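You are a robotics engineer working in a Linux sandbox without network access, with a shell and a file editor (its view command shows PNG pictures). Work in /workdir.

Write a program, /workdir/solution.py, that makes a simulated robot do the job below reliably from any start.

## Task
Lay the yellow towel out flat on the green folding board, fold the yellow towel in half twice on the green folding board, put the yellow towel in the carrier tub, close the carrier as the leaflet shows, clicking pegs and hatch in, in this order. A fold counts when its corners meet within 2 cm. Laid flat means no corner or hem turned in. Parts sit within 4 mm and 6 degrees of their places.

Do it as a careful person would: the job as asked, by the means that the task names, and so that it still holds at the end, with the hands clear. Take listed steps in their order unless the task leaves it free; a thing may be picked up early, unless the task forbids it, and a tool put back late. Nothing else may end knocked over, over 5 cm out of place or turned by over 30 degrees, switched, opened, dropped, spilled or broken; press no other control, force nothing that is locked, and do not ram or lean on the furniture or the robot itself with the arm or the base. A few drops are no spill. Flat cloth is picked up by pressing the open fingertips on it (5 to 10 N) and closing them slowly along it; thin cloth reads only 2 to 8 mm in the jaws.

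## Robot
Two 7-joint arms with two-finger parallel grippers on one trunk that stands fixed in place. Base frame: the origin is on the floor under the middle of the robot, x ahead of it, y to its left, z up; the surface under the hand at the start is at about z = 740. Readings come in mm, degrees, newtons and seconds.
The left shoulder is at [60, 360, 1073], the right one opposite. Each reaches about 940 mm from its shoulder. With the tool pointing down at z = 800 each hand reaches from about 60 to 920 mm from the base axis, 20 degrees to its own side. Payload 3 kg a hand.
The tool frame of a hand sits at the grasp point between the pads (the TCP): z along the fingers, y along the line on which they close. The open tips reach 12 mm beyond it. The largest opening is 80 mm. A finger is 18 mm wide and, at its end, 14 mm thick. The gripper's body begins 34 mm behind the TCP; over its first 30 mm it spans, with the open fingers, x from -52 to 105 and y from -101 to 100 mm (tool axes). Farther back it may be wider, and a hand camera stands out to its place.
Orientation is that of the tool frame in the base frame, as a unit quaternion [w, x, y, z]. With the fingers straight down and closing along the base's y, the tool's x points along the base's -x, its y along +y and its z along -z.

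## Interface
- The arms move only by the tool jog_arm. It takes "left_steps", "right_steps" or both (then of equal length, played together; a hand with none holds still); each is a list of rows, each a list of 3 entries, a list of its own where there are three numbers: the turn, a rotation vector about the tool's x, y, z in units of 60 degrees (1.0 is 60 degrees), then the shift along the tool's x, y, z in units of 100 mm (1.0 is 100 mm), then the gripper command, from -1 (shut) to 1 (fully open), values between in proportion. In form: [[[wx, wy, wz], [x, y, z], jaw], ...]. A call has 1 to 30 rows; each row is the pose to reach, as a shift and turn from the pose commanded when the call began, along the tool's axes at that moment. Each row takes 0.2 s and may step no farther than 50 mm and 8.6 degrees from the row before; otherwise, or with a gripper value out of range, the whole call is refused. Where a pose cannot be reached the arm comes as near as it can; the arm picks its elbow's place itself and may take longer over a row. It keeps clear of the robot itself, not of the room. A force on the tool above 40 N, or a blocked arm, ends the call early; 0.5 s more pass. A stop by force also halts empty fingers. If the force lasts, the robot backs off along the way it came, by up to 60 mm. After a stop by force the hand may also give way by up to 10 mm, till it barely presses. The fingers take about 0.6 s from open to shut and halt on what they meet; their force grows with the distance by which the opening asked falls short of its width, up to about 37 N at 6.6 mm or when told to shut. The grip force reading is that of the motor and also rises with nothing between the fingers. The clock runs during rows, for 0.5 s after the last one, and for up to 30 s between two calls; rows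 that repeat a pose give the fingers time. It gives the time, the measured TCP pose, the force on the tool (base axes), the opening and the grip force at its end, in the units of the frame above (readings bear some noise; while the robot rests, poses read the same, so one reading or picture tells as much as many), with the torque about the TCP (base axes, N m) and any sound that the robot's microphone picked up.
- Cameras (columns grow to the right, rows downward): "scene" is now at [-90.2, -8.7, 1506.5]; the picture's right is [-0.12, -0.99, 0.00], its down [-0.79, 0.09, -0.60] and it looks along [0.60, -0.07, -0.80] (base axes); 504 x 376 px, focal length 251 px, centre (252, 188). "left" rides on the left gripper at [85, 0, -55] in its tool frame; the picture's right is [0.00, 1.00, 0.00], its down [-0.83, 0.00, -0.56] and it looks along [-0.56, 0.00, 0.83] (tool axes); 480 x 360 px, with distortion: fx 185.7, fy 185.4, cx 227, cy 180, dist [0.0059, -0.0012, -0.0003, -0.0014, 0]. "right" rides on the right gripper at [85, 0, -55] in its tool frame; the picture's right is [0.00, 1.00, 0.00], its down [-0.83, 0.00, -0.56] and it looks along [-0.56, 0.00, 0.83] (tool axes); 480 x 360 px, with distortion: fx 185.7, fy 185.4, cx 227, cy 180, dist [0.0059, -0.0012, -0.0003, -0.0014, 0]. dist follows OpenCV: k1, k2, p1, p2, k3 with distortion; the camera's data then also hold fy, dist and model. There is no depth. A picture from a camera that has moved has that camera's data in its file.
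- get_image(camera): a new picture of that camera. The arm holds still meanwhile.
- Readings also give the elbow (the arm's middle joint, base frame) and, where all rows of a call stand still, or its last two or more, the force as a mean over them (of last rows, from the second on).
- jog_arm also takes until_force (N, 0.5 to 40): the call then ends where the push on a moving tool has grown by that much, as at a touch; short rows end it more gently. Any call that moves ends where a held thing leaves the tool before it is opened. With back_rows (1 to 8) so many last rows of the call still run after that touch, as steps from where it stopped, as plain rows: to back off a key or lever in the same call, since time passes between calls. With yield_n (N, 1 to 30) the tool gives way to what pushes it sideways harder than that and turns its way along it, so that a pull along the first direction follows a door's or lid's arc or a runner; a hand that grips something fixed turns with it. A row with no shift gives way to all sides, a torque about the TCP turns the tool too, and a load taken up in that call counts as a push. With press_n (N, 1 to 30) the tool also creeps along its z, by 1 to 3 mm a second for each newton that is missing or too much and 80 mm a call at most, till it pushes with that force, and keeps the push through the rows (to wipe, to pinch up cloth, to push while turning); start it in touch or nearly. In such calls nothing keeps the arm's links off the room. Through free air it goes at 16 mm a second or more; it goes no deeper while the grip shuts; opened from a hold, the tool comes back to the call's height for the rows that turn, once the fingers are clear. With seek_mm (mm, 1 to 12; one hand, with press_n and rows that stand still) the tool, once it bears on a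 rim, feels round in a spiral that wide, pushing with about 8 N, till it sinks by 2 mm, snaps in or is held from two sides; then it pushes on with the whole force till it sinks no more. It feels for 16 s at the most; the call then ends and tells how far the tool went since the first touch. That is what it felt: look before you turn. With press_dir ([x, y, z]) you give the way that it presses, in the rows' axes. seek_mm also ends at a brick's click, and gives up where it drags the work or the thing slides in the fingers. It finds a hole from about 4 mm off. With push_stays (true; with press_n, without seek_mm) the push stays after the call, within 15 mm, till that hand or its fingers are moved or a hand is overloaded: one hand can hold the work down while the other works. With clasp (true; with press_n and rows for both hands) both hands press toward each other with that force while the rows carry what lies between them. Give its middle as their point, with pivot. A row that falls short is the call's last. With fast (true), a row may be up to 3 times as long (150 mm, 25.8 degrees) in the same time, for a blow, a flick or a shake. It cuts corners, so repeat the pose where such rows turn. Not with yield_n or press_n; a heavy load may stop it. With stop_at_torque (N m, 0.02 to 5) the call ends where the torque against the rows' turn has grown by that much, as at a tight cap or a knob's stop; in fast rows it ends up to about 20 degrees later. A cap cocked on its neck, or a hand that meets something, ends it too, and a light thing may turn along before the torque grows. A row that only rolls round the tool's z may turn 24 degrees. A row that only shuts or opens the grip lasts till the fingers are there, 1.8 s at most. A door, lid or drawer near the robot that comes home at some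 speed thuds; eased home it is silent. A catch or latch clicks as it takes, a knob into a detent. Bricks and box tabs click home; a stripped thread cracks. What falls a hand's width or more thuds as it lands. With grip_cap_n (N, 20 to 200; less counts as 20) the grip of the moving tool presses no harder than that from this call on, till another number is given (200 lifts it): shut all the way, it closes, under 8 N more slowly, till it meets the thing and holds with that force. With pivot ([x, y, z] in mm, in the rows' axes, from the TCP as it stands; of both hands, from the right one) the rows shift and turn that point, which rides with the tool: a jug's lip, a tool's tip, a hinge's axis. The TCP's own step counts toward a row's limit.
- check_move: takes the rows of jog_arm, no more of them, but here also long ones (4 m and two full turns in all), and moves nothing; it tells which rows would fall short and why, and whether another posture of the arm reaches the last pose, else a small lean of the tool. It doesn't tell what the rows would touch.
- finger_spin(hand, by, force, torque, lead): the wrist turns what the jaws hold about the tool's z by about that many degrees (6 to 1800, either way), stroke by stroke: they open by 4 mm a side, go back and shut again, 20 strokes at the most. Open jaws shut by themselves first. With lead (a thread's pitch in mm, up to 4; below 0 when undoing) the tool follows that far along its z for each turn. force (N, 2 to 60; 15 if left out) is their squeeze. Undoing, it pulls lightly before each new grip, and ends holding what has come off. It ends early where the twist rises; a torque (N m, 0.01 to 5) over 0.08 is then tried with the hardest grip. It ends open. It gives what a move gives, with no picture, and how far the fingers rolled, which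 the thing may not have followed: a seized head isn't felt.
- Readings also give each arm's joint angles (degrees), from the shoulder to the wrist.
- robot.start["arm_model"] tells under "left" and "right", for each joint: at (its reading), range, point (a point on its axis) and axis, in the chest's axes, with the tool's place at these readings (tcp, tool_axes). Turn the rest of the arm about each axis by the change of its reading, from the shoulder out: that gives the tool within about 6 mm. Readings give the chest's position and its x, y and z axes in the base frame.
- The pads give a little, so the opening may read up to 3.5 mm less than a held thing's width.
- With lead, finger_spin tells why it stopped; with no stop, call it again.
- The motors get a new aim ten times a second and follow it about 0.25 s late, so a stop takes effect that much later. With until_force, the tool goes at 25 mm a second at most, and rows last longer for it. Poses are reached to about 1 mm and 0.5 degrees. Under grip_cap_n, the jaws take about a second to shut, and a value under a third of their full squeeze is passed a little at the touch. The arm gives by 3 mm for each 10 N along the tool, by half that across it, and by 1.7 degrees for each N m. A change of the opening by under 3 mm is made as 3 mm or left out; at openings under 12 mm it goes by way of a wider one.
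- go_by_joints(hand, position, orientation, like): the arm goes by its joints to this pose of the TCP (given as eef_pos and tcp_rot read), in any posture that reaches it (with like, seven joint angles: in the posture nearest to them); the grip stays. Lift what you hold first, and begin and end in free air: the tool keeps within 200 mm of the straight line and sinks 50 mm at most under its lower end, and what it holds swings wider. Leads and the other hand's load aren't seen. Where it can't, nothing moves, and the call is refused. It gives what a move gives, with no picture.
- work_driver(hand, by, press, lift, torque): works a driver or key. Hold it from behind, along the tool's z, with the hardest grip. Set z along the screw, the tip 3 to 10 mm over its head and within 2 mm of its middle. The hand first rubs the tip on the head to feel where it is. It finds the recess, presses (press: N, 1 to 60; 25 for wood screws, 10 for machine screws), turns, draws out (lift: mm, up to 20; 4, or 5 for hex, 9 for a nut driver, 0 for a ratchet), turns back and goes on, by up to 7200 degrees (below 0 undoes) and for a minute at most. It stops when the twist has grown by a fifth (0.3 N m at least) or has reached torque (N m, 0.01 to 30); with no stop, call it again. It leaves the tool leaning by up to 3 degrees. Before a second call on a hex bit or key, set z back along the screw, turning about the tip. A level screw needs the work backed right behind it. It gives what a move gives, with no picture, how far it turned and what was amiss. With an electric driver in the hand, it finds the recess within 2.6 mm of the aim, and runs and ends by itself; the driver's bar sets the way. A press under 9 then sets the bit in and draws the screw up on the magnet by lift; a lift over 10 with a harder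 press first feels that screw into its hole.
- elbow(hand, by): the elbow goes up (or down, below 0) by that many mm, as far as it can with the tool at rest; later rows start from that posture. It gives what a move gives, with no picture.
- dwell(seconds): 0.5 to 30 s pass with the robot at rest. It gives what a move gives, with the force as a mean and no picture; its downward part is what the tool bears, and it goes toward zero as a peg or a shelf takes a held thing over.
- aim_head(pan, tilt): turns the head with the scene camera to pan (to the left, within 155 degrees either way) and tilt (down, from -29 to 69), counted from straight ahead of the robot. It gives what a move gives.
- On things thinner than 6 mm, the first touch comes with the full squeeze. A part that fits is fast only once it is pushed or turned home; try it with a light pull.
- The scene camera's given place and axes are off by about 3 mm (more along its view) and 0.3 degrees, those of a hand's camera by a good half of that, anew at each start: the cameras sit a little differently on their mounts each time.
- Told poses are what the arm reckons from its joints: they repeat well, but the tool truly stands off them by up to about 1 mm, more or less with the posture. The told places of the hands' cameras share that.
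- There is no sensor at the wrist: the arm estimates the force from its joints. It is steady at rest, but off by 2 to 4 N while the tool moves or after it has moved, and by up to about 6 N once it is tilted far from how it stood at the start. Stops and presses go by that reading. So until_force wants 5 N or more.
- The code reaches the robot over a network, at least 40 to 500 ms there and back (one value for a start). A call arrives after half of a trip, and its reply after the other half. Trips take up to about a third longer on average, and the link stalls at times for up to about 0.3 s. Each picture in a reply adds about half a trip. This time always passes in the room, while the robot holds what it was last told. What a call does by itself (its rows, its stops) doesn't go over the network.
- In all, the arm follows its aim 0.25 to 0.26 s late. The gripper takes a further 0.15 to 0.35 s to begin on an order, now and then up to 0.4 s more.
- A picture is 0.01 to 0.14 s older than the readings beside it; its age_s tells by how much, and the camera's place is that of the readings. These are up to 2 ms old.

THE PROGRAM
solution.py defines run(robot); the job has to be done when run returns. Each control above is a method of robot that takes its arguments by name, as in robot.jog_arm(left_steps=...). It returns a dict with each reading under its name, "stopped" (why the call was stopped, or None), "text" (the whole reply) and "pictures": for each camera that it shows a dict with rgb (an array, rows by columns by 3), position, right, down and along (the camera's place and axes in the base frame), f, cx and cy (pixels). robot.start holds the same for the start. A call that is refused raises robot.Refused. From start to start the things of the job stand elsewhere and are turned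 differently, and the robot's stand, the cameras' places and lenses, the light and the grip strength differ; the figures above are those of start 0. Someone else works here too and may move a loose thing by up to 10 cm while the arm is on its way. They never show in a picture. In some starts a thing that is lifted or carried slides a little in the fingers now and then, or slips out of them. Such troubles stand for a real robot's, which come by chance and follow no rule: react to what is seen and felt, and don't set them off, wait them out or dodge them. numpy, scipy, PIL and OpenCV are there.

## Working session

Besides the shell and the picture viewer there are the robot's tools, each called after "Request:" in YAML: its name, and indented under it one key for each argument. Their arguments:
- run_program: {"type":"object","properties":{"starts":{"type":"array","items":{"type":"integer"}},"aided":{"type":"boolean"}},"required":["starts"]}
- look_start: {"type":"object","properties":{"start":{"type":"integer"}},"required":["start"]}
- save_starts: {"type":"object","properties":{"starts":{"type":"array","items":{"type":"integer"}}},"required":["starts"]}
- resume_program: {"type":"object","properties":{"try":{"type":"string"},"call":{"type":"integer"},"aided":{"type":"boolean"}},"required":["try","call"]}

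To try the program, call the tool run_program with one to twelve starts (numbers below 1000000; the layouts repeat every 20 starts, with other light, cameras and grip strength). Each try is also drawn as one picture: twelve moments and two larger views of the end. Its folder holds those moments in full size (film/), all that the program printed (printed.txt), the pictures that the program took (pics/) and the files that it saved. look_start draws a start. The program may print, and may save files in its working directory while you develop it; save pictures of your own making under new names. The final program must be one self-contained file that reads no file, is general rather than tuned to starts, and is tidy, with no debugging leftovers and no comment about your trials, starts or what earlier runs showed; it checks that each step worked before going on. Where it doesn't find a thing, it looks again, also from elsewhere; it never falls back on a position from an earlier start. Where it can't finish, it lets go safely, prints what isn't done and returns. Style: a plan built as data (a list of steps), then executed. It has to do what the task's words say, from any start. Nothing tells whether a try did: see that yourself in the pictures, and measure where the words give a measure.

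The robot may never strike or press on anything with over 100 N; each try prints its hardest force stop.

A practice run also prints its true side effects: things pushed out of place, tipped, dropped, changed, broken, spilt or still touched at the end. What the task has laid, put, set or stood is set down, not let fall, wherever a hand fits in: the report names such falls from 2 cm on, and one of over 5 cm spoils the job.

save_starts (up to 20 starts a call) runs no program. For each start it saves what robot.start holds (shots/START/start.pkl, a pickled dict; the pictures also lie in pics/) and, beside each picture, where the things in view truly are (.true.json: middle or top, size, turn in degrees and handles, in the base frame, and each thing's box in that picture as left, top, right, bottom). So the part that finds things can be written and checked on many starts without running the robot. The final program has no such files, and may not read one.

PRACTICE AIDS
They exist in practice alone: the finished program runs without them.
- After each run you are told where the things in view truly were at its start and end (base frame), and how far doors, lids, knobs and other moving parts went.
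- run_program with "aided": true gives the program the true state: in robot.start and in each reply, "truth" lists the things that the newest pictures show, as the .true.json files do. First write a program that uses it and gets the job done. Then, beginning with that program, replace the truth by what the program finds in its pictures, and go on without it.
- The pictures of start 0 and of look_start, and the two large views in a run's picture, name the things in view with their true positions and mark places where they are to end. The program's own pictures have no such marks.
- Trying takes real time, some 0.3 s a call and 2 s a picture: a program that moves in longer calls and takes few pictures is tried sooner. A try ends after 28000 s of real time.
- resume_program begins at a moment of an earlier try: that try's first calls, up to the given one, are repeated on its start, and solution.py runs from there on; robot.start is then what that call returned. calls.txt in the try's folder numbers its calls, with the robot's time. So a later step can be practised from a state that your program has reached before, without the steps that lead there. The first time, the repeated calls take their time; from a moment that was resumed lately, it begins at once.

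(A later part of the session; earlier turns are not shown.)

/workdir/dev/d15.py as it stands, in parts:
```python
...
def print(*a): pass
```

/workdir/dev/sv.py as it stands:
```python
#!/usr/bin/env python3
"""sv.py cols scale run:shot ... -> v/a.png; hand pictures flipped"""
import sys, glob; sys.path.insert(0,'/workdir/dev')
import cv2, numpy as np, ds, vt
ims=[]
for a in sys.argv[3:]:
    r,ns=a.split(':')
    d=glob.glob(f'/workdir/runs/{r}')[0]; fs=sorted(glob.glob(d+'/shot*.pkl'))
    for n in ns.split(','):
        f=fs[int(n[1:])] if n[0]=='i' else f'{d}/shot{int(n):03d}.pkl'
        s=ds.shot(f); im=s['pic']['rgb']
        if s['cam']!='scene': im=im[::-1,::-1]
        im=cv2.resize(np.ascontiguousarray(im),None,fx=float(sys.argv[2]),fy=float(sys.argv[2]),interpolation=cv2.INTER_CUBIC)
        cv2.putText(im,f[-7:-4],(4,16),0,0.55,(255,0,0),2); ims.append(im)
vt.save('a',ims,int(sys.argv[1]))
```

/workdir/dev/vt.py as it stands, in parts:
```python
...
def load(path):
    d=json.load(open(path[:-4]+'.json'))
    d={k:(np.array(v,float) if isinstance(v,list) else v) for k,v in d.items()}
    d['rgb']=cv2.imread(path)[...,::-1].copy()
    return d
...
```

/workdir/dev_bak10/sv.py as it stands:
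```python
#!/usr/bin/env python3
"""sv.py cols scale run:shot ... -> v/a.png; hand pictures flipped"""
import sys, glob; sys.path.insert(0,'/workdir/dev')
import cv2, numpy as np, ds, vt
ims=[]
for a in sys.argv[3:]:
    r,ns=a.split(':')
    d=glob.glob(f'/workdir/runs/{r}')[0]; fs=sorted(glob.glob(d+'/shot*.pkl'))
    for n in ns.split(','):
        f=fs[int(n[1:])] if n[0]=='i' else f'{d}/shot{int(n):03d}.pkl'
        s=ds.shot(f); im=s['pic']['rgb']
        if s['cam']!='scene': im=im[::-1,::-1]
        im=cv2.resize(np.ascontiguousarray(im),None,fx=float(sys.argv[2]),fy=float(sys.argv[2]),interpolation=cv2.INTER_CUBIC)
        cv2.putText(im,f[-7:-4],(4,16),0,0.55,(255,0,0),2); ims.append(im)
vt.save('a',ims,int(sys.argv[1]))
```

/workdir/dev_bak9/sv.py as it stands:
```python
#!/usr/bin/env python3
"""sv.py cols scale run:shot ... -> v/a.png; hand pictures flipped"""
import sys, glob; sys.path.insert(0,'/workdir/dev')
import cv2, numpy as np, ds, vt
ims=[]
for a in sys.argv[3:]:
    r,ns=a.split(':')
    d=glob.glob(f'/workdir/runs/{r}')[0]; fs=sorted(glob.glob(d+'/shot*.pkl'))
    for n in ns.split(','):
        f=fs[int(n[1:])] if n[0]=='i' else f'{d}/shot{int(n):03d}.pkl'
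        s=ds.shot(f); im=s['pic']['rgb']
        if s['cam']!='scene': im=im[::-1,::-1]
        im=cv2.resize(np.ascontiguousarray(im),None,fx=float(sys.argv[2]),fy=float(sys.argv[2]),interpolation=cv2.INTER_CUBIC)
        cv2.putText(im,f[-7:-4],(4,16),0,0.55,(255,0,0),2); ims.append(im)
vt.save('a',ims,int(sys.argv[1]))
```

View /workdir/v/a.png

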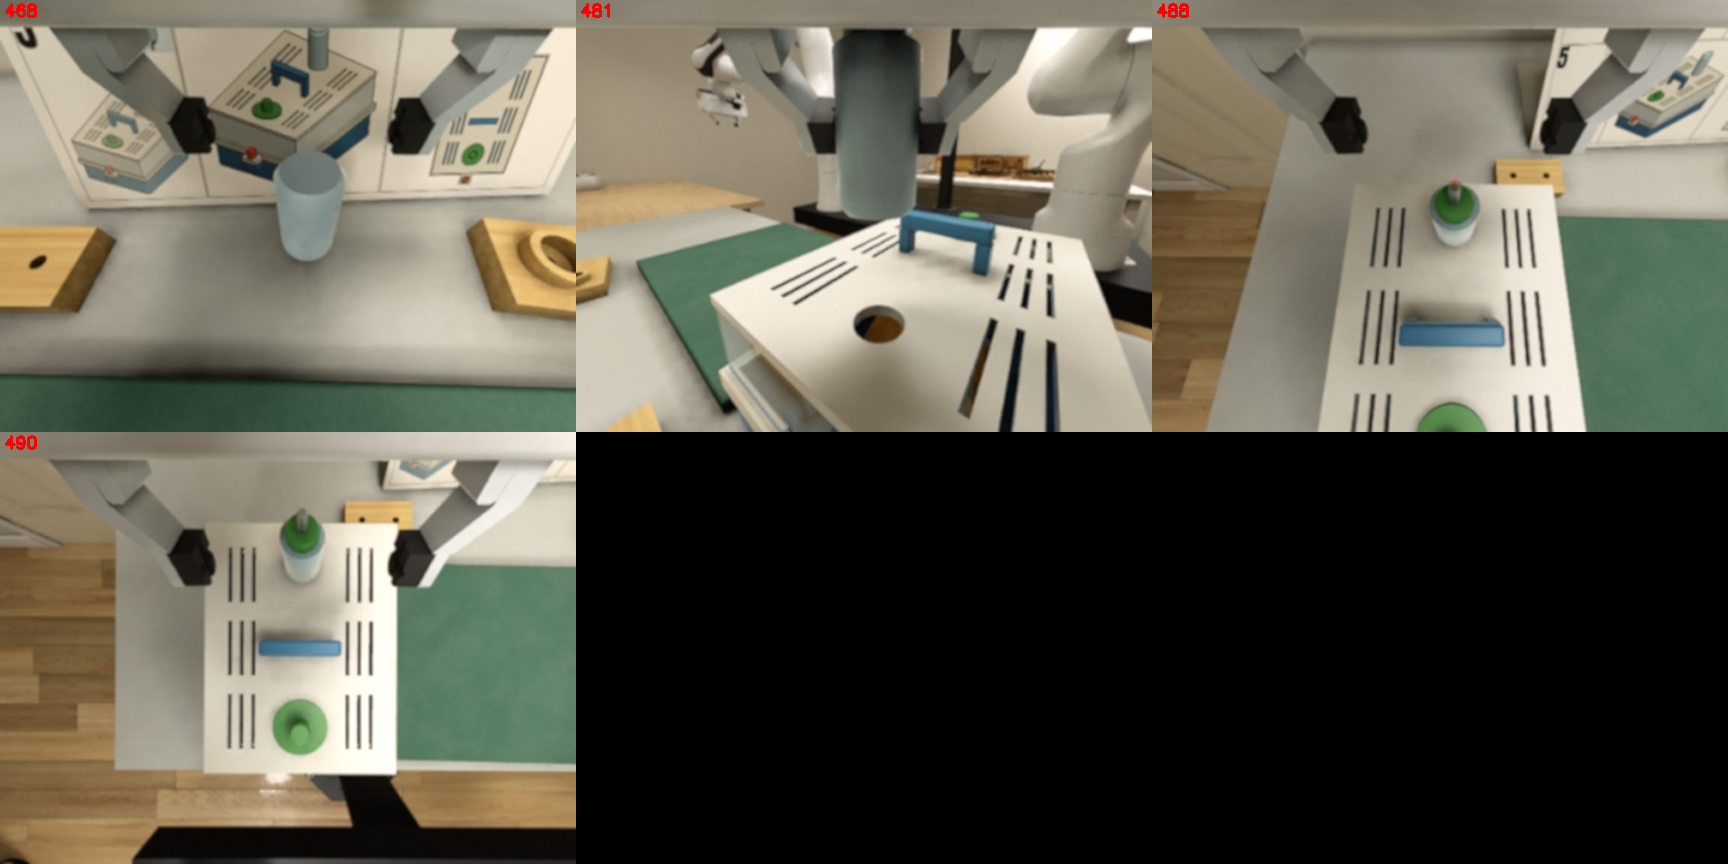

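```bash
cd /workdir/dev; cat t33.py; python3 - <<'E'
import pickle
for n in (435,437,442,449,453,457,460,464,468,481,488):
    d=pickle.load(open(f'/workdir/runs/069_start263/shot{n}.pkl','rb'))
    t=d.get('truth') if isinstance(d,dict) else None
    if t is None: print(n,type(d), d.keys() if isinstance(d,dict) else len(d)); continue
    print(n,[ {k:v for k,v in x.items() if k!='box'} for x in t if 'bottle' in str(x.get('name',''))])
E
sed -n 583,612p ../runs/069_start263/log.txt | cut -c1-200; python3 sv.py 3 1.2 069_start263:437,442,449,453,460,464
```

```text
import sys, glob; sys.path.insert(0,'/workdir/dev')
import numpy as np, ds
run, names = sys.argv[1], sys.argv[2].split(',')
lo, hi = (int(sys.argv[3]), int(sys.argv[4])) if len(sys.argv) > 3 else (0, 9999)
for f in sorted(glob.glob(f'/workdir/runs/{run}/shot*.pkl')):
    n = int(f[-7:-4])
    if not lo <= n <= hi: continue
    s = ds.shot(f); out = []
    for t in s['truth'] or []:
        if any(k in t['name'] for k in names) and ('centre' in t or 'top' in t):
            out.append(f"{t['name'].split()[-1]} {np.round(t.get('centre', t.get('top')), 1).tolist()} {t.get('yaw', t.get('turn'))}")
    h = s['cam'] if s['cam'] != 'scene' else 'left'
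    print(n, s['cam'][0], s['reading'][h + '_eef_pos'], s['reading'][h + '_opening'], '|', '; '.join(out))
435 [{'name': 'drinking bottle', 'centre': [700.0, -92.0, 786.0], 'size': [34.0, 34.0, 92.0], 'yaw': -82.0, 'tilt': 0, 'foot_top_z': [740.0, 832.0]}]
437 [{'name': 'drinking bottle', 'centre': [700.0, -92.0, 786.0], 'size': [34.0, 34.0, 92.0], 'yaw': -82.0, 'tilt': 0, 'foot_top_z': [740.0, 832.0]}]
442 [{'name': 'drinking bottle', 'centre': [700.0, -92.0, 786.0], 'size': [34.0, 34.0, 92.0], 'yaw': -82.0, 'tilt': 0, 'foot_top_z': [740.0, 832.0]}, {'name': 'bottle block', 'centre': [683.0, -293.0, 757.0], 'size': [140.0, 64.0, 34.0], 'yaw': -97.0, 'tilt': 0, 'foot_top_z': [740.0, 774.0]}]
449 [{'name': 'drinking bottle', 'centre': [700.0, -92.0, 786.0], 'size': [34.0, 34.0, 92.0], 'yaw': -82.0, 'tilt': 0, 'foot_top_z': [740.0, 832.0]}, {'name': 'bottle block', 'centre': [683.0, -293.0, 757.0], 'size': [140.0, 64.0, 34.0], 'yaw': -97.0, 'tilt': 0, 'foot_top_z': [740.0, 774.0]}]
453 [{'name': 'drinking bottle', 'centre': [700.0, -92.0, 786.0], 'size': [34.0, 34.0, 92.0], 'yaw': -82.0, 'tilt': 0, 'foot_top_z': [740.0, 832.0]}, {'name': 'bottle block', 'centre': [683.0, -293.0, 757.0], 'size': [140.0, 64.0, 34.0], 'yaw': -97.0, 'tilt': 0, 'foot_top_z': [740.0, 774.0]}]
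457 [{'name': 'drinking bottle', 'centre': [700.0, -92.0, 786.0], 'size': [34.0, 34.0, 92.0], 'yaw': -82.0, 'tilt': 0, 'foot_top_z': [740.0, 832.0]}]
460 [{'name': 'drinking bottle', 'centre': [700.0, -92.0, 786.0], 'size': [34.0, 34.0, 92.0], 'yaw': -82.0, 'tilt': 0, 'foot_top_z': [740.0, 832.0]}, {'name': 'bottle block', 'centre': [683.0, -293.0, 757.0], 'size': [140.0, 64.0, 34.0], 'yaw': -97.0, 'tilt': 0, 'foot_top_z': [740.0, 774.0]}]
464 [{'name': 'drinking bottle', 'centre': [700.0, -92.0, 786.0], 'size': [34.0, 34.0, 92.0], 'yaw': -82.0, 'tilt': 0, 'foot_top_z': [740.0, 832.0]}, {'name': 'bottle block', 'centre': [683.0, -293.0, 757.0], 'size': [140.0, 64.0, 34.0], 'yaw': -97.0, 'tilt': 0, 'foot_top_z': [740.0, 774.0]}]
468 [{'name': 'drinking bottle', 'centre': [700.0, -92.0, 786.0], 'size': [34.0, 34.0, 92.0], 'yaw': -82.0, 'tilt': 0, 'foot_top_z': [740.0, 832.0]}, {'name': 'bottle block', 'centre': [683.0, -293.0, 757.0], 'size': [140.0, 64.0, 34.0], 'yaw': -97.0, 'tilt': 0, 'foot_top_z': [740.0, 774.0]}]
481 [{'name': 'drinking bottle', 'centre': [577.0, 226.0, 971.0], 'size': [34.0, 34.0, 92.0], 'yaw': -21.0, 'tilt': 180, 'foot_top_z': [925.0, 1017.0]}]
488 [{'name': 'drinking bottle', 'centre': [577.0, 227.0, 912.0], 'size': [34.0, 34.0, 92.0], 'yaw': -21.0, 'tilt': 180, 'foot_top_z': [866.0, 958.0]}]
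== stand the bottle in the cover 431
#432 t926 go_ r [637.9,-677.2,1025.] F [1,-1,2] op 54.2 g 0 J [-24,17,-5,106,2,47,-2]  
#433 t928 go_ r [159.4,-960.3,1080.3] F [0,0,1] op 54.2 g 0 J [-74,10,-7,104,1,66,-1]  
#434 t932 go_ l [531.8,228.2,1003.] F [1,3,0] op 79.8 g 0 J [17,15,-5,107,8,92,10]  
#435 picture left
#436 t936 go_ l [159.3,960.3,1080.] F [2,0,0] op 79.8 g 0 J [-74,10,-7,104,2,66,-2]  
#437 picture scene
#438 t938 jog r [159.8,-960.,1080.3] F [0,-2,1] op 80.0 g 0 J [-74,10,-7,104,1,66,-1]  
#439 t940 go_ r [650.1,-694.1,1000.1] F [0,0,2] op 80.0 g 0 J [-24,26,-7,92,4,62,9]  
#440 t944 go_ r [738.,-96.8,902.] F [0,1,2] op 80.0 g 0 J [27,42,-7,81,6,57,18]  
#441 t945 jog r [738.2,-93.4,850.8] F [0,0,3] op 80.0 g 0 J [26,47,-7,81,6,52,18]  
#442 picture right
TOUCHUP leaflet [0.1,3.6,0.] 0.0 64.1
PLAN bottle direct 1.4 best 1.4 left home take z [7,2,-6] 1.3 put z [-5,-4,-8] 0.1 w 34.0 54.0
#443 t952 jog r [738.,-93.5,918.3] F [1,0,0] op 80.0 g 0 J [27,41,-7,81,6,58,19]  
#444 t955 go_ r [648.,-694.9,1008.3] F [2,0,4] op 80.0 g 0 J [-25,26,-6,92,3,62,8]  
#445 t958 go_ r [161.4,-960.,1080.3] F [1,1,1] op 80.0 g 0 J [-74,10,-6,104,1,66,-1]  
#446 t962 go_ l [687.6,653.,983.2] F [1,1,0] op 79.8 g 0 J [2,30,-28,97,-9,50,-49]  
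#447 t966 go_ l [676.6,-100.6,981.5] F [2,-3,1] op 79.8 g 0 J [80,48,-49,90,-21,34,-96]  
#448 t967 jog l [676.4,-100.4,813.1] F [1,-3,-1] op 79.8 g 0 J [76,66,-45,86,-20,24,-85]  
#449 picture left
#450 t970 jog l [675.9,-101.6,914.3] F [3,-3,0] op 79.8 g 0 J [79,55,-48,90,-21,29,-92]  
#451 t974 go_ l [704.6,-86.,902.4] F [0,1,0] op 79.8 g 0 J [40,57,-10,56,9,68,31]  
#452 t975 jog l [704.2,-85.,850.6] F [0,1,1] op 79.8 g 0 J [40,61,-9,56,9,64,31]  
#453 picture left
TOUCHUP leaflet [1.9,-10.8,0.] 0.3 79.5
AGAIN bottle [6.9,-4.,0.]
TROUBLE Trouble('the bottle has moved') 
#454 t977 jog l [704.5,-85.3,879.6] F [1,0,0] op 79.8 g 0 J [40,58,-9,56,8,66,31]  
== stand the bottle in the cover 454
```

View /workdir/v/a.png

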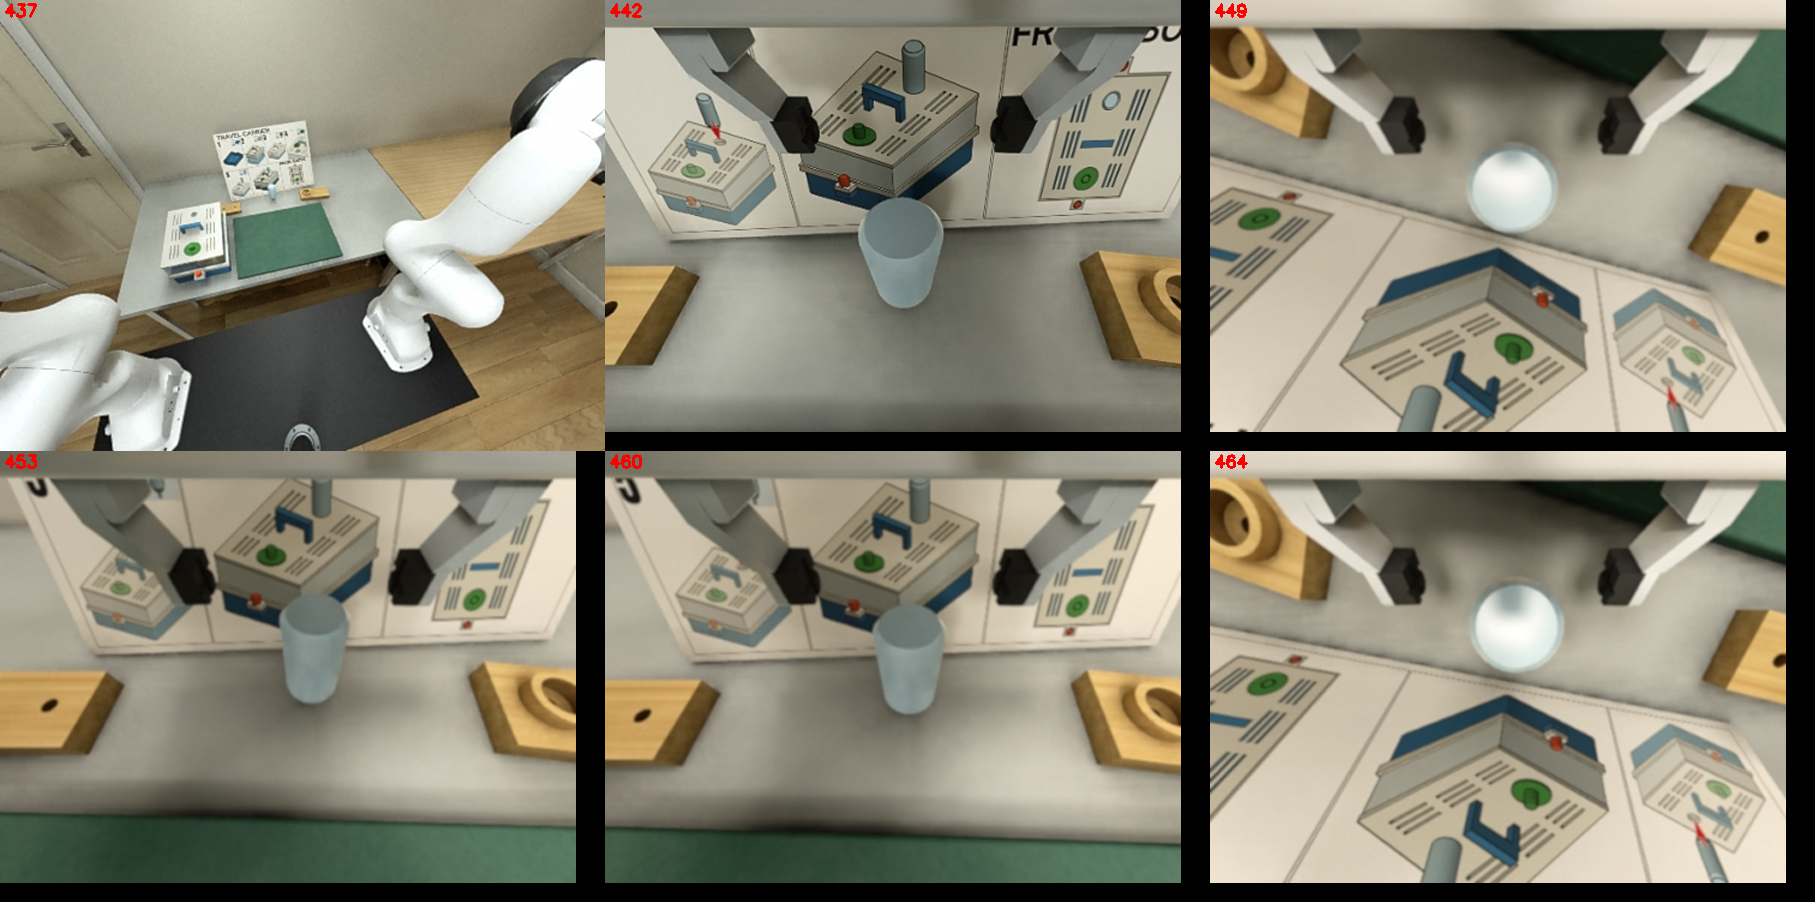

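```bash
cd /workdir/runs; grep -c "" 06[0-9]_start*/log.txt | wc -l; grep -n "PROUD" 05[5-9]_*/log.txt 06*_*/log.txt | cut -c1-120; for s in 266 267 270 271 272; do echo ==== $s; grep -n "== c\|== s\|DROP\|FAILED\|TROUBLE\|CHECK\|TRANSFER\|PROUD" 069_start$s/log.txt | cut -c1-160; done
```

```text
97
061_start133/log.txt:353:PROUD peg near 1.6
061_start133/log.txt:442:PROUD peg near 6.4
061_start133/log.txt:515:PROUD peg near 6.4
062_start157/log.txt:373:PROUD peg near 17.4
062_start157/log.txt:444:PROUD peg near 17.6
062_start157/log.txt:512:PROUD peg near 17.0
062_start157/log.txt:581:PROUD peg near 17.6
063_start162/log.txt:359:PROUD peg near 0.4
063_start176/log.txt:405:PROUD peg far -1.7
066_start243/log.txt:414:PROUD peg far -3.1
069_start274/log.txt:440:PROUD peg near 0.3
==== 266
233:== see that the towel lies in the tub 174
242:== set the cover on the tub 179
262:DROP cover lift [552.3,-537.6,894.]
265:TROUBLE Trouble('dropped') 
268:== set the cover on the tub 199
306:CHECK cover [-1.6,0.9,0.] 97.8 
307:== click the near peg in 225
331:DROP peg near swing [745.9,173.7,907.9]
336:TROUBLE Trouble('dropped') 
340:== click the near peg in 248
373:TROUBLE Trouble('the peg near cannot be made out') 
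374:== click the near peg in 280
407:TROUBLE Trouble('the peg near cannot be made out') 
408:== click the near peg in 312
441:TROUBLE Trouble('the peg near cannot be made out') 
443:FAILED click the near peg in
444:== click the far peg in 345
472:TROUBLE Trouble('the peg far has moved') 
474:== click the far peg in 365
498:DROP peg far lift [721.2,-23.9,817.3]
501:TROUBLE Trouble('dropped') 
505:== click the far peg in 388
517:TROUBLE Trouble('there is no way to take the peg far to its place') 
519:== click the far peg in 398
531:TROUBLE Trouble('there is no way to take the peg far to its place') 
536:FAILED click the far peg in
537:== click the hatch in 411
558:DROP hatch lift [750.9,-356.3,907.5]
562:TROUBLE Trouble('dropped') 
565:== click the hatch in 431
614:== stand the bottle in the cover 465
641:DROP bottle swing [675.4,-58.8,878.3]
644:TROUBLE Trouble('dropped') 
647:== stand the bottle in the cover 491
691:CHECK bottle [-2.2,-1.4,0.] 0.0 thudthudthudthud
==== 267
263:== see that the towel lies in the tub 198
273:== set the cover on the tub 204
290:DROP cover swing [658.,-191.4,924.1]
293:TROUBLE Trouble('dropped') 
296:== set the cover on the tub 222
352:CHECK cover [0.7,-0.,0.] 98.2 
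353:== click the near peg in 270
372:DROP peg near lift [778.8,411.5,803.4]
375:TROUBLE Trouble('dropped') 
379:== click the near peg in 290
445:== click the far peg in 344
469:DROP peg far lift [779.5,199.4,802.1]
472:TROUBLE Trouble('dropped') 
476:== click the far peg in 367
535:== click the hatch in 412
563:DROP hatch swing [522.,409.8,970.5]
566:TROUBLE Trouble('dropped') 
569:== click the hatch in 439
585:TROUBLE Trouble('the hatch is not in the jaws as it should be') 
588:== click the hatch in 454
602:TROUBLE Trouble('the hatch is not in the jaws as it should be') 
605:== click the hatch in 467
619:TROUBLE Trouble('the hatch is not in the jaws as it should be') 
623:FAILED click the hatch in
624:== stand the bottle in the cover 481
644:DROP bottle lift [779.5,74.7,848.4]
647:TROUBLE Trouble('dropped') 
651:== stand the bottle in the cover 502
711:CHECK bottle [-2.5,-1.1,0.] 78.6 
==== 270
201:== see that the towel lies in the tub 148
210:== set the cover on the tub 153
229:DROP cover lift [502.4,-450.2,886.5]
232:TROUBLE Trouble('dropped') 
235:== set the cover on the tub 172
264:CHECK cover [0.1,0.1,0.] 100.0 
265:== click the near peg in 195
288:DROP peg near swing [694.4,48.1,907.9]
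292:TROUBLE Trouble('dropped') 
295:== click the near peg in 217
356:== click the far peg in 263
382:TROUBLE Trouble('the peg far has moved') 
384:== click the far peg in 284
392:TROUBLE Trouble('there is no way to take the peg far to its place') 
394:== click the far peg in 291
403:TROUBLE Trouble('there is no way to take the peg far to its place') 
405:== click the far peg in 298
413:TROUBLE Trouble('there is no way to take the peg far to its place') 
418:FAILED click the far peg in
419:== click the hatch in 308
441:DROP hatch lift [698.9,-316.6,838.6]
444:TROUBLE Trouble('dropped') 
448:== click the hatch in 330
492:== stand the bottle in the cover 359
518:DROP bottle lift [718.7,-144.2,855.5]
522:TROUBLE Trouble('dropped') 
525:== stand the bottle in the cover 384
591:CHECK bottle [-2.3,0.4,0.] 86.7 thudthud
==== 271
173:TRANSFER cover 0.2 right [524.4,-408.3,740.] 0.0 [0.,-2.6,-9.7] [0.,-2.6,-9.7]
266:== see that the towel lies in the tub 203
275:== set the cover on the tub 208
294:DROP cover lift [523.8,-407.6,893.7]
297:TROUBLE Trouble('dropped') 
300:== set the cover on the tub 227
349:CHECK cover [0.1,-0.3,0.] 97.8 
350:== click the near peg in 268
372:DROP peg near swing [668.8,171.2,909.]
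376:TROUBLE Trouble('dropped') 
379:== click the near peg in 288
441:== click the far peg in 333
464:DROP peg far dest [533.5,397.2,921.6]
467:TROUBLE Trouble('dropped') 
470:== click the far peg in 356
503:== click the hatch in 379
528:DROP hatch lift [684.3,-249.7,840.7]
531:TROUBLE Trouble('dropped') 
535:== click the hatch in 404
577:== stand the bottle in the cover 433
605:TROUBLE Trouble('the right hand was stopped in row 6 (right hand): the held thing left the tool; the commanded pose is now the measured one') 
608:== stand the bottle in the cover 456
643:TROUBLE Trouble('the bottle cannot be made out') 
644:== stand the bottle in the cover 490
677:TROUBLE Trouble('the bottle cannot be made out') 
678:== stand the bottle in the cover 522
711:TROUBLE Trouble('the bottle cannot be made out') 
713:FAILED stand the bottle in the cover
==== 272
222:== see that the towel lies in the tub 162
231:== set the cover on the tub 167
251:DROP cover lift [594.2,-311.2,937.6]
254:TROUBLE Trouble('dropped') 
257:== set the cover on the tub 187
314:TROUBLE Trouble('the cover does not go in') 
322:== set the cover on the tub 237
341:TROUBLE Trouble('the left hand was stopped (left hand): the held thing left the tool; the commanded pose is now the measured one') 
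344:== set the cover on the tub 253
392:CHECK cover [0.9,-0.6,0.] 97.3 
393:== click the near peg in 293
414:DROP peg near swing [828.1,148.2,903.8]
418:TROUBLE Trouble('dropped') 
421:== click the near peg in 313
450:TROUBLE Trouble('the left hand was stopped (left hand): the held thing left the tool; the commanded pose is now the measured one') 
453:== click the near peg in 336
487:TROUBLE Trouble('the peg near cannot be made out') 
488:== click the near peg in 369
521:TROUBLE Trouble('the peg near cannot be made out') 
523:FAILED click the near peg in
524:== click the far peg in 402
543:DROP peg far lift [848.2,352.4,801.4]
546:TROUBLE Trouble('dropped') 
550:== click the far peg in 422
583:TROUBLE Trouble('the left hand was stopped (left hand): the held thing left the tool; the commanded pose is now the measured one') 
586:== click the far peg in 451
619:TROUBLE Trouble('the peg far cannot be made out') 
620:== click the far peg in 483
653:TROUBLE Trouble('the peg far cannot be made out') 
655:FAILED click the far peg in
656:== click the hatch in 516
679:DROP hatch swing [786.1,-6.8,921.1]
683:TROUBLE Trouble('dropped') 
686:== click the hatch in 538
741:== stand the bottle in the cover 581
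761:DROP bottle lift [762.4,73.2,839.3]
764:TROUBLE Trouble('dropped') 
768:== stand the bottle in the cover 602
791:TROUBLE Trouble('the left hand was stopped in row 7 (left hand): the held thing left the tool; the commanded pose is now the measured one') 
799:== stand the bottle in the cover 627
859:CHECK bottle [-2.8,-0.5,0.] 96.2 thudthud
```

```bash
cd /workdir/dev; python3 t33.py 069_start274 peg 255 345; python3 sv.py 3 1.2 069_start274:278,282,296,301,318,334
```

```text
255 l [758.0, 54.7, 844.4] 80.0 | peg [783.0, 55.0, 750.0] 1.0; peg [735.0, -28.0, 750.0] -106.0; block [735.0, 313.0, 751.0] -90.0
259 l [772.6, 55.9, 818.5] 80.0 | peg [783.0, 55.0, 750.0] 1.0; peg [735.0, -28.0, 750.0] -106.0; block [735.0, 313.0, 751.0] -90.0
273 l [583.7, 427.0, 1001.9] 80.0 | peg [730.0, 320.0, 772.0] 50.0; peg [735.0, -28.0, 750.0] -106.0; block [735.0, 313.0, 751.0] -90.0
275 s [159.8, 960.1, 1080.0] 80.0 | peg [730.0, 320.0, 772.0] 50.0; peg [735.0, -28.0, 750.0] -106.0
278 l [742.0, 325.9, 864.7] 80.0 | peg [730.0, 320.0, 772.0] 50.0; block [735.0, 313.0, 751.0] -90.0
282 l [724.0, 320.1, 843.5] 80.0 | peg [730.0, 320.0, 772.0] 50.0; block [735.0, 313.0, 751.0] -90.0
293 l [583.7, 426.7, 1002.2] 80.0 | peg [731.0, 321.0, 772.0] 48.0; peg [735.0, -28.0, 750.0] -106.0; block [735.0, 313.0, 751.0] -90.0
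296 l [736.1, 327.1, 864.3] 80.0 | peg [731.0, 321.0, 772.0] 48.0; block [735.0, 313.0, 751.0] -90.0
301 l [728.3, 322.0, 844.1] 80.0 | peg [731.0, 321.0, 772.0] 48.0; block [735.0, 313.0, 751.0] -90.0
318 l [394.1, 427.5, 859.2] 18.9 | peg [393.0, 427.0, 851.0] -93.0; peg [735.0, -28.0, 750.0] -106.0; block [735.0, 313.0, 751.0] -90.0
334 l [582.7, 427.0, 1002.5] 79.7 | peg [392.0, 428.0, 812.0] -90.0; peg [735.0, -28.0, 750.0] -106.0; block [735.0, 313.0, 751.0] -90.0
337 l [741.6, -8.9, 844.0] 79.7 | peg [392.0, 428.0, 812.0] -90.0; peg [735.0, -28.0, 750.0] -106.0; block [735.0, 313.0, 751.0] -90.0
341 l [736.0, -19.8, 820.4] 79.7 | peg [392.0, 428.0, 812.0] -90.0; peg [735.0, -28.0, 750.0] -106.0; block [735.0, 313.0, 751.0] -90.0
```

View /workdir/v/a.png

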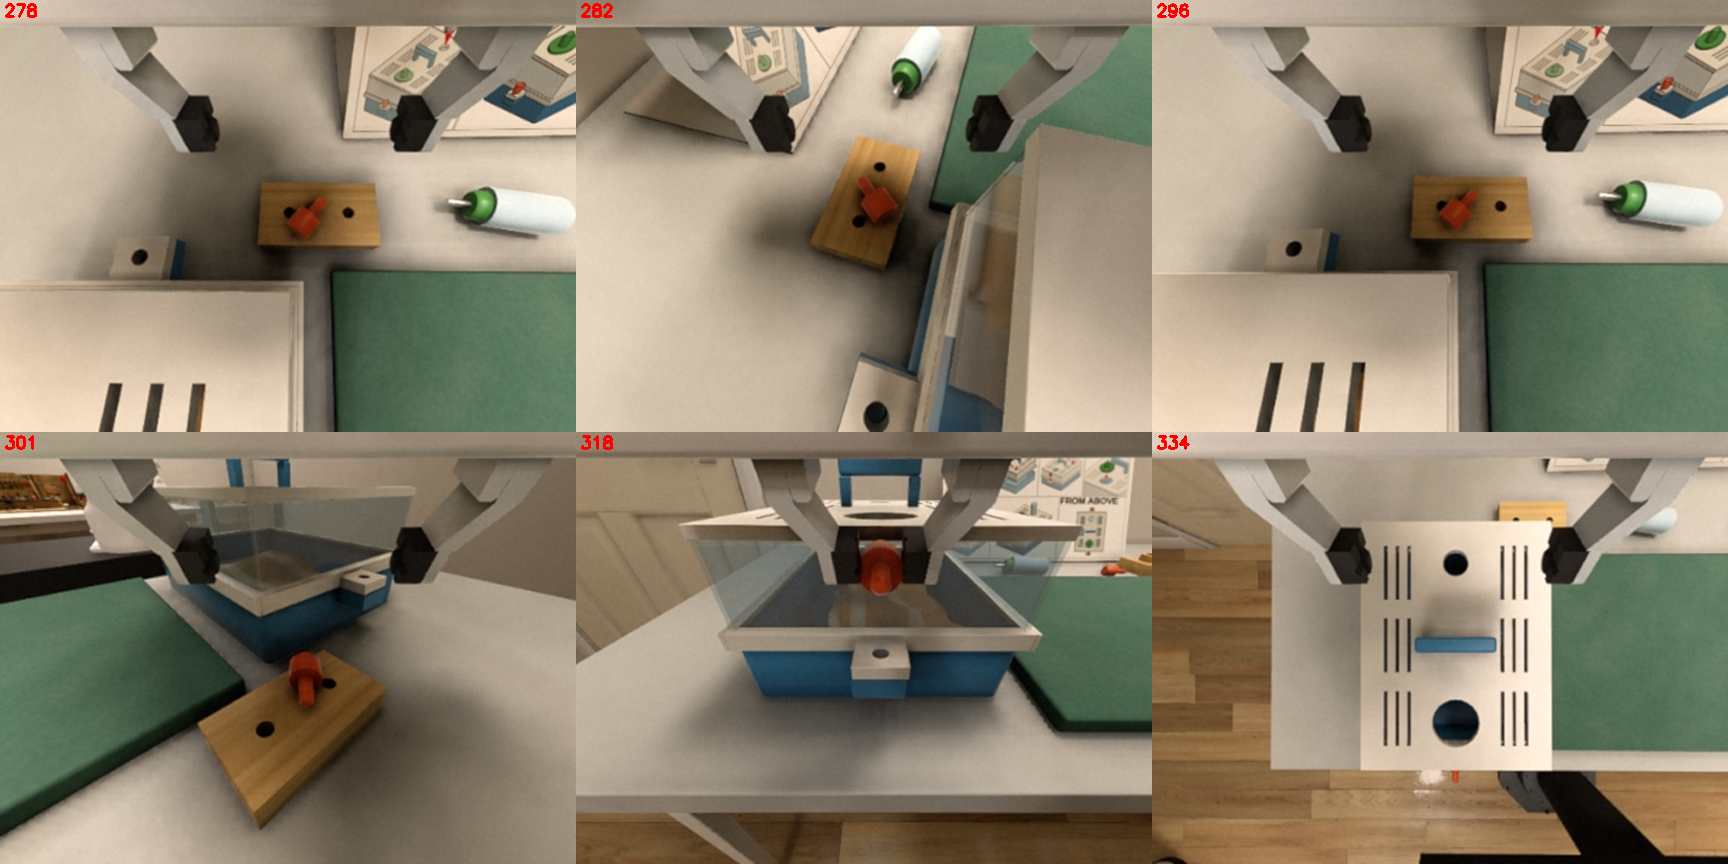

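```bash
cd /workdir/dev; sed -n 577,612p ../runs/069_start271/log.txt | cut -c1-200; python3 t33.py 069_start271 bottle 433 470; echo; sed -n 421,456p ../runs/069_start272/log.txt | cut -c1-200;  sed -n 550,588p ../runs/069_start272/log.txt | cut -c1-200; python3 t33.py 069_start272 peg 313 350;  python3 t33.py 069_start272 peg 422 470
```

```text
== stand the bottle in the cover 433
#434 t904 jog r [416.7,325.8,951.3] F [0,2,2] op 40.5 g 0 J [65,40,-3,82,7,44,-14]  
#435 t907 go_ r [751.4,-468.9,1022.] F [1,-1,0] op 40.5 g 0 J [-6,25,-3,93,4,55,-8]  
#436 t910 go_ r [159.3,-959.5,1079.8] F [2,0,0] op 40.5 g 0 J [-74,10,-7,104,1,66,-2]  
#437 t913 go_ l [537.3,327.2,1002.5] F [-1,-2,-2] op 79.8 g 0 J [8,13,-5,109,3,91,2]  
#438 picture left
#439 t917 go_ l [159.9,960.2,1079.8] F [0,-3,3] op 79.8 g 0 J [-73,10,-8,104,1,66,-1]  
#440 t919 jog r [159.9,-959.7,1079.8] F [0,1,-1] op 80.0 g 0 J [-74,10,-7,104,1,66,-2]  
#441 t921 go_ r [596.5,-779.1,1003.4] F [0,-1,1] op 80.0 g 0 J [-34,30,-8,86,12,70,25]  
#442 t923 go_ r [786.6,-295.1,902.7] F [0,0,0] op 80.0 g 0 J [8,49,-9,68,23,73,52]  
#443 t925 jog r [786.4,-296.8,851.7] F [1,0,0] op 80.0 g 0 J [7,53,-8,69,23,68,51]  
#444 picture right
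TOUCHUP leaflet [0.4,-0.4,0.] 0.8 57.1
TOUCHUP bottle-block [0.7,0.5,0.] 0.1 67.7
PLAN bottle direct inf best 2.0 right [486.2,15.4,773.] take z [0,0,-10] 0.1 put z [0,0,-10] 0.0 w 34.0 54.0
#445 t931 jog r [787.8,-295.8,919.] F [-1,1,-1] op 80.0 g 0 J [7,48,-9,67,22,75,53]  
#446 t934 go_ r [786.4,-269.5,906.8] F [0,0,2] op 80.0 g 0 J [5,43,3,79,-3,58,-66]  
#447 t936 jog r [785.9,-269.1,822.] F [0,0,0] op 80.0 g 0 J [5,50,3,80,-4,50,-66]  
#448 picture right
CORR bottle [0.8,1.7,0.] 1.8 86.1
#449 t937 jog r [786.5,-267.6,822.3] F [0,0,0] op 54.0 g 0 J [4,50,4,79,-4,50,-68]  
#450 t940 jog r [786.6,-268.,782.9] F [1,1,0] op 54.0 g 0 J [4,55,4,78,-4,48,-67]  {'until_force': 12}
#451 t941 jog r [786.4,-267.8,757.2] F [0,0,0] op 54.0 g 0 J [5,58,4,76,-4,46,-67]  {'until_force': 10}
#452 t944 jog r [786.4,-267.2,757.3] F [0,0,0] op 32.5 g 41 J [5,58,4,76,-4,46,-67]  
#453 t946 jog r [787.,-268.,801.4] F [2,1,1] op 32.5 g 41 J [4,53,4,78,-4,49,-67]  
#454 t948 jog r [787.9,-269.2,971.1] F [0,1,0] op 0.0 g 21 J [3,39,5,76,-4,66,-68]  
    | heard: thud
    | stopped in row 6 (right hand): the held thing left the tool; the commanded pose is now the measured one
TROUBLE Trouble('the right hand was stopped in row 6 (right hand): the held thing left the tool; the commanded pose is now the measured one') 
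#455 t950 jog r [787.9,-269.1,971.2] F [-1,1,0] op 53.5 g 0 J [3,39,5,76,-4,66,-68]  
#456 t951 jog r [787.9,-269.5,1015.9] F [1,0,1] op 53.5 g 0 J [3,38,6,72,-4,71,-68]  
== stand the bottle in the cover 456
#457 t954 go_ r [604.,-762.6,1053.9] F [0,1,-2] op 53.5 g 0 J [-36,24,0,88,-1,68,-35]  
#458 t956 go_ r [161.,-959.8,1079.4] F [0,0,-1] op 53.5 g 0 J [-74,10,-7,104,1,66,-1]  
#459 t960 go_ l [538.,327.4,1002.5] F [-1,-2,-2] op 79.8 g 0 J [6,14,-3,109,2,92,2]  
#460 picture left
438 l [537.3, 327.2, 1002.5] 79.8 | bottle [781.0, -301.0, 757.0] 166.0
444 r [786.4, -296.8, 851.7] 80.0 | bottle [781.0, -301.0, 757.0] 166.0; block [685.0, -217.0, 757.0] -90.0
448 r [785.9, -269.1, 822.0] 80.0 | bottle [781.0, -301.0, 757.0] 166.0; block [685.0, -217.0, 757.0] -90.0
460 l [538.0, 327.4, 1002.5] 79.8 | bottle [813.0, -185.0, 760.0] 164.0
462 s [159.8, 960.1, 1079.8] 79.8 | bottle [813.0, -185.0, 760.0] 164.0
464 l [549.3, 230.5, 1045.8] 79.8 | bottle [813.0, -185.0, 760.0] 164.0
468 r [548.8, -229.9, 1046.2] 79.5 | bottle [813.0, -185.0, 760.0] 164.0; block [685.0, -217.0, 757.0] -90.0

== click the near peg in 313
#314 t716 jog l [827.4,147.4,949.2] F [-1,-1,0] op 79.9 g 0 J [19,45,-5,73,2,47,-12]  
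#315 t718 go_ l [634.1,381.3,1002.4] F [2,-2,1] op 79.9 g 0 J [2,31,-5,83,1,100,-3]  
#316 picture left
#317 t722 go_ l [159.5,960.,1080.] F [1,1,0] op 79.9 g 0 J [-74,10,-7,104,2,66,-2]  
#318 picture scene
#319 t726 go_ l [548.9,229.6,1046.1] F [0,-1,0] op 79.9 g 0 J [14,2,0,117,3,74,12]  
#320 picture left
#321 t730 go_ l [813.5,145.7,912.1] F [1,-2,0] op 79.9 g 0 J [19,56,-6,55,5,69,14]  
#322 t731 jog l [813.1,145.8,843.9] F [0,0,0] op 79.9 g 0 J [19,61,-6,56,6,63,14]  
#323 picture left
TOUCHUP leaflet [5.1,-0.3,0.] 0.1 100.0
TOUCHUP peg-block [-0.3,1.8,0.] 1.8 100.0
TOUCHUP bottle [0.8,1.1,0.] 1.9 87.2
PLAN peg near direct inf best 7.1 left [697.,459.,876.] take z [1,-1,-10] 1.1 put z [0,0,-10] 0.3 w 35 44
#324 t740 jog l [813.2,145.6,911.8] F [0,-1,0] op 79.9 g 0 J [19,56,-6,56,5,69,14]  
#325 t742 go_ l [832.1,155.1,906.4] F [0,-1,0] op 79.9 g 0 J [14,53,0,64,2,54,-34]  
#326 t744 jog l [832.,154.9,820.9] F [0,-1,1] op 79.9 g 0 J [14,60,0,64,2,47,-34]  
#327 picture left
CORR peg near [-0.6,-0.8,0.] 0.9 90.0
#328 t746 jog l [831.2,155.2,820.8] F [0,-1,0] op 43.9 g 0 J [14,60,1,64,2,47,-35]  
#329 t748 jog l [831.1,154.3,782.] F [0,-1,1] op 43.9 g 0 J [14,65,1,61,2,46,-34]  {'until_force': 12}
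#330 t750 jog l [831.1,154.4,755.8] F [1,-1,0] op 43.9 g 0 J [14,68,1,59,2,44,-35]  {'until_force': 10}
#331 t752 jog l [831.1,154.1,755.6] F [2,0,0] op 35.0 g 39 J [14,68,1,59,2,44,-35]  
#332 t754 jog l [831.2,154.6,800.8] F [0,0,-1] op 35.0 g 39 J [14,62,1,63,2,46,-34]  
#333 t756 jog l [831.2,154.5,902.7] F [0,0,0] op 35.0 g 38 J [14,53,1,65,1,53,-34]  
#334 t760 go_ l [702.3,443.5,998.7] F [0,1,0] op 0.0 g 29 J [-61,41,66,98,-40,68,-179]  
    | heard: thud
    | stopped (left hand): the held thing left the tool; the commanded pose is now the measured one
TROUBLE Trouble('the left hand was stopped (left hand): the held thing left the tool; the commanded pose is now the measured one') 
#335 t762 jog l [703.2,442.7,998.2] F [0,1,0] op 43.9 g 0 J [-60,41,66,98,-40,68,-179]  
#336 t764 jog l [701.4,444.1,1044.] F [1,0,-1] op 43.9 g 0 J [-62,38,69,96,-37,73,-181]  
== click the near peg in 336
#337 t765 jog l [701.3,443.6,1044.1] F [1,0,-1] op 79.9 g 0 J [-62,38,69,96,-37,73,-181]  
#338 t769 go_ l [656.6,417.4,957.1] F [2,0,0] op 79.9 g 0 J [-31,35,33,89,-19,87,-92]  
#339 t772 go_ l [634.9,382.4,1003.2] F [1,-1,0] op 79.9 g 0 J [2,31,-4,83,1,100,-3]  
== click the far peg in 422
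#423 t964 jog l [848.3,352.3,877.2] F [1,-1,-1] op 79.9 g 0 J [3,52,-5,69,8,50,-184]  
#424 t965 jog l [848.2,352.4,911.2] F [0,-1,-1] op 79.9 g 0 J [3,50,-5,69,8,53,-183]  
#425 t970 go_ l [634.4,382.5,1002.2] F [2,0,0] op 79.9 g 0 J [3,31,-6,82,1,101,-3]  
#426 picture left
#427 t975 go_ l [160.9,960.3,1079.8] F [-1,-2,-1] op 79.9 g 0 J [-74,10,-6,104,1,66,-2]  
#428 picture scene
#429 t980 go_ l [549.1,230.8,1046.1] F [1,-1,-1] op 79.9 g 0 J [2,2,12,117,3,74,13] like [19, 2, -5, 117, 4, 74, 12] 
#430 picture left
#431 t984 go_ l [161.3,959.9,1079.8] F [0,-2,0] op 79.9 g 0 J [-73,10,-8,104,1,66,-1]  
#432 t989 go_ r [549.3,-230.4,1045.9] F [0,-1,0] op 79.9 g 0 J [6,2,8,118,3,74,12] like [19, 2, -5, 117, 4, 74, 12] 
#433 picture right
#434 t993 go_ r [159.6,-960.7,1079.9] F [1,-1,0] op 79.9 g 0 J [-74,10,-7,104,1,66,-2]  
#435 t995 go_ l [604.3,803.7,1010.7] F [0,-1,-1] op 79.9 g 0 J [-34,31,-7,84,3,65,-1]  
#436 t998 go_ l [826.4,340.3,912.] F [0,-2,1] op 79.9 g 0 J [4,50,-5,65,4,64,0]  
#437 t1000 jog l [826.4,338.1,844.] F [1,-1,1] op 79.9 g 0 J [4,56,-4,65,4,59,0]  
#438 picture left
TOUCHUP peg-block [0.8,-0.1,0.] 179.9 91.3
PLAN peg far direct inf best 5.1 left [697.,458.7,876.] take z [1,-1,-10] 1.3 put z [0,0,-10] 0.3 w 35 53
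#439 t1007 jog l [826.2,338.4,911.5] F [1,-1,-2] op 79.9 g 0 J [5,51,-5,65,4,65,0]  
#440 t1008 go_ l [846.,347.7,906.] F [0,-1,0] op 79.9 g 0 J [-1,50,2,70,2,52,-42]  
#441 t1010 jog l [846.6,348.3,821.1] F [1,-2,0] op 79.9 g 0 J [-1,57,2,69,2,45,-42]  
#442 picture left
CORR peg far [0.3,-0.6,0.] 1.0 87.8
#443 t1012 jog l [846.3,347.4,820.9] F [0,-1,-1] op 52.8 g 0 J [-1,58,2,68,2,46,-42]  
#444 t1014 jog l [846.7,347.4,782.2] F [1,-1,0] op 52.8 g 0 J [-1,62,2,66,2,43,-43]  {'until_force': 12}
#445 t1016 jog l [846.,347.8,755.8] F [0,-2,1] op 52.8 g 0 J [-1,65,2,65,2,42,-43]  {'until_force': 10}
#446 t1018 jog l [846.,347.9,755.7] F [0,-2,1] op 35.0 g 40 J [-1,65,2,65,2,42,-43]  
#447 t1021 jog l [847.1,346.6,800.7] F [1,0,-1] op 35.0 g 40 J [-1,60,2,68,2,44,-43]  
#448 t1022 jog l [846.3,346.3,902.3] F [0,-1,-1] op 35.0 g 40 J [-2,50,3,70,2,52,-42]  
#449 t1025 go_ l [774.,399.5,894.6] F [0,1,0] op 0.0 g 31 J [-26,44,28,85,-18,55,-101] like [-64, 42, 70, 99, -42, 70, -184] 
    | heard: thud
    | stopped (left hand): the held thing left the tool; the commanded pose is now the measured one
TROUBLE Trouble('the left hand was stopped (left hand): the held thing left the tool; the commanded pose is now the measured one') 
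#450 t1027 jog l [775.1,396.7,893.5] F [1,-1,0] op 52.8 g 0 J [-26,44,28,85,-18,55,-101]  
#451 t1029 jog l [773.5,400.6,940.4] F [1,-1,0] op 52.8 g 0 J [-27,41,30,84,-16,60,-102]  
== click the far peg in 451
#452 t1031 jog l [773.5,400.1,940.2] F [1,-1,0] op 79.9 g 0 J [-27,41,29,84,-16,60,-102]  
#453 t1034 go_ l [634.9,381.4,1002.4] F [1,0,0] op 79.9 g 0 J [1,31,-4,82,0,101,-2]  
316 l [634.1, 381.3, 1002.4] 79.9 | peg [833.0, 156.0, 750.0] -25.0; peg [849.0, 354.0, 750.0] 71.0; block [785.0, 263.0, 751.0] -90.0
318 s [159.5, 960.0, 1080.0] 79.9 | peg [833.0, 156.0, 750.0] -25.0; peg [849.0, 354.0, 750.0] 71.0
320 l [548.9, 229.6, 1046.1] 79.9 | peg [833.0, 156.0, 750.0] -25.0; peg [849.0, 354.0, 750.0] 71.0; block [785.0, 263.0, 751.0] -90.0
323 l [813.1, 145.8, 843.9] 79.9 | peg [833.0, 156.0, 750.0] -25.0; peg [849.0, 354.0, 750.0] 71.0; block [785.0, 263.0, 751.0] -90.0
327 l [832.0, 154.9, 820.9] 79.9 | peg [833.0, 156.0, 750.0] -25.0; peg [849.0, 354.0, 750.0] 71.0; block [785.0, 263.0, 751.0] -90.0
340 l [634.9, 382.4, 1003.2] 79.9 | peg [743.0, 456.0, 750.0] -53.0; peg [849.0, 354.0, 750.0] 71.0; block [785.0, 263.0, 751.0] -90.0
342 s [159.6, 959.7, 1079.9] 79.9 | peg [743.0, 456.0, 750.0] -53.0; peg [849.0, 354.0, 750.0] 71.0
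344 l [548.8, 229.4, 1046.2] 79.9 | peg [743.0, 456.0, 750.0] -53.0; peg [849.0, 354.0, 750.0] 71.0; block [785.0, 263.0, 751.0] -90.0
347 r [548.9, -230.7, 1046.1] 79.9 | peg [849.0, 354.0, 750.0] 71.0
350 l [679.9, 366.4, 1045.5] 79.9 | peg [849.0, 354.0, 750.0] 71.0; block [785.0, 263.0, 751.0] -90.0
426 l [634.4, 382.5, 1002.2] 79.9 | peg [847.0, 349.0, 750.0] 152.0; block [785.0, 263.0, 751.0] -90.0
428 s [160.9, 960.3, 1079.8] 79.9 | peg [847.0, 349.0, 750.0] 152.0
430 l [549.1, 230.8, 1046.1] 79.9 | peg [847.0, 349.0, 750.0] 152.0; block [785.0, 263.0, 751.0] -90.0
433 r [549.3, -230.4, 1045.9] 79.9 | peg [847.0, 349.0, 750.0] 152.0
438 l [826.4, 338.1, 844.0] 79.9 | peg [743.0, 456.0, 750.0] -53.0; peg [847.0, 349.0, 750.0] 152.0; block [785.0, 263.0, 751.0] -90.0
442 l [846.6, 348.3, 821.1] 79.9 | peg [847.0, 349.0, 750.0] 152.0; block [785.0, 263.0, 751.0] -90.0
454 l [634.9, 381.4, 1002.4] 79.9 | peg [768.0, 474.0, 757.0] 129.0; block [785.0, 263.0, 751.0] -90.0
456 s [159.5, 959.7, 1080.0] 79.9 | peg [768.0, 474.0, 757.0] 129.0
458 l [549.0, 230.0, 1046.2] 79.9 | peg [768.0, 474.0, 757.0] 129.0; block [785.0, 263.0, 751.0] -90.0
461 r [548.8, -230.0, 1046.1] 79.9 | 
464 l [679.7, 365.6, 1045.5] 79.9 | peg [768.0, 474.0, 757.0] 129.0; block [785.0, 263.0, 751.0] -90.0
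467 r [679.8, -366.1, 1046.0] 79.9 | peg [768.0, 474.0, 757.0] 129.0
```

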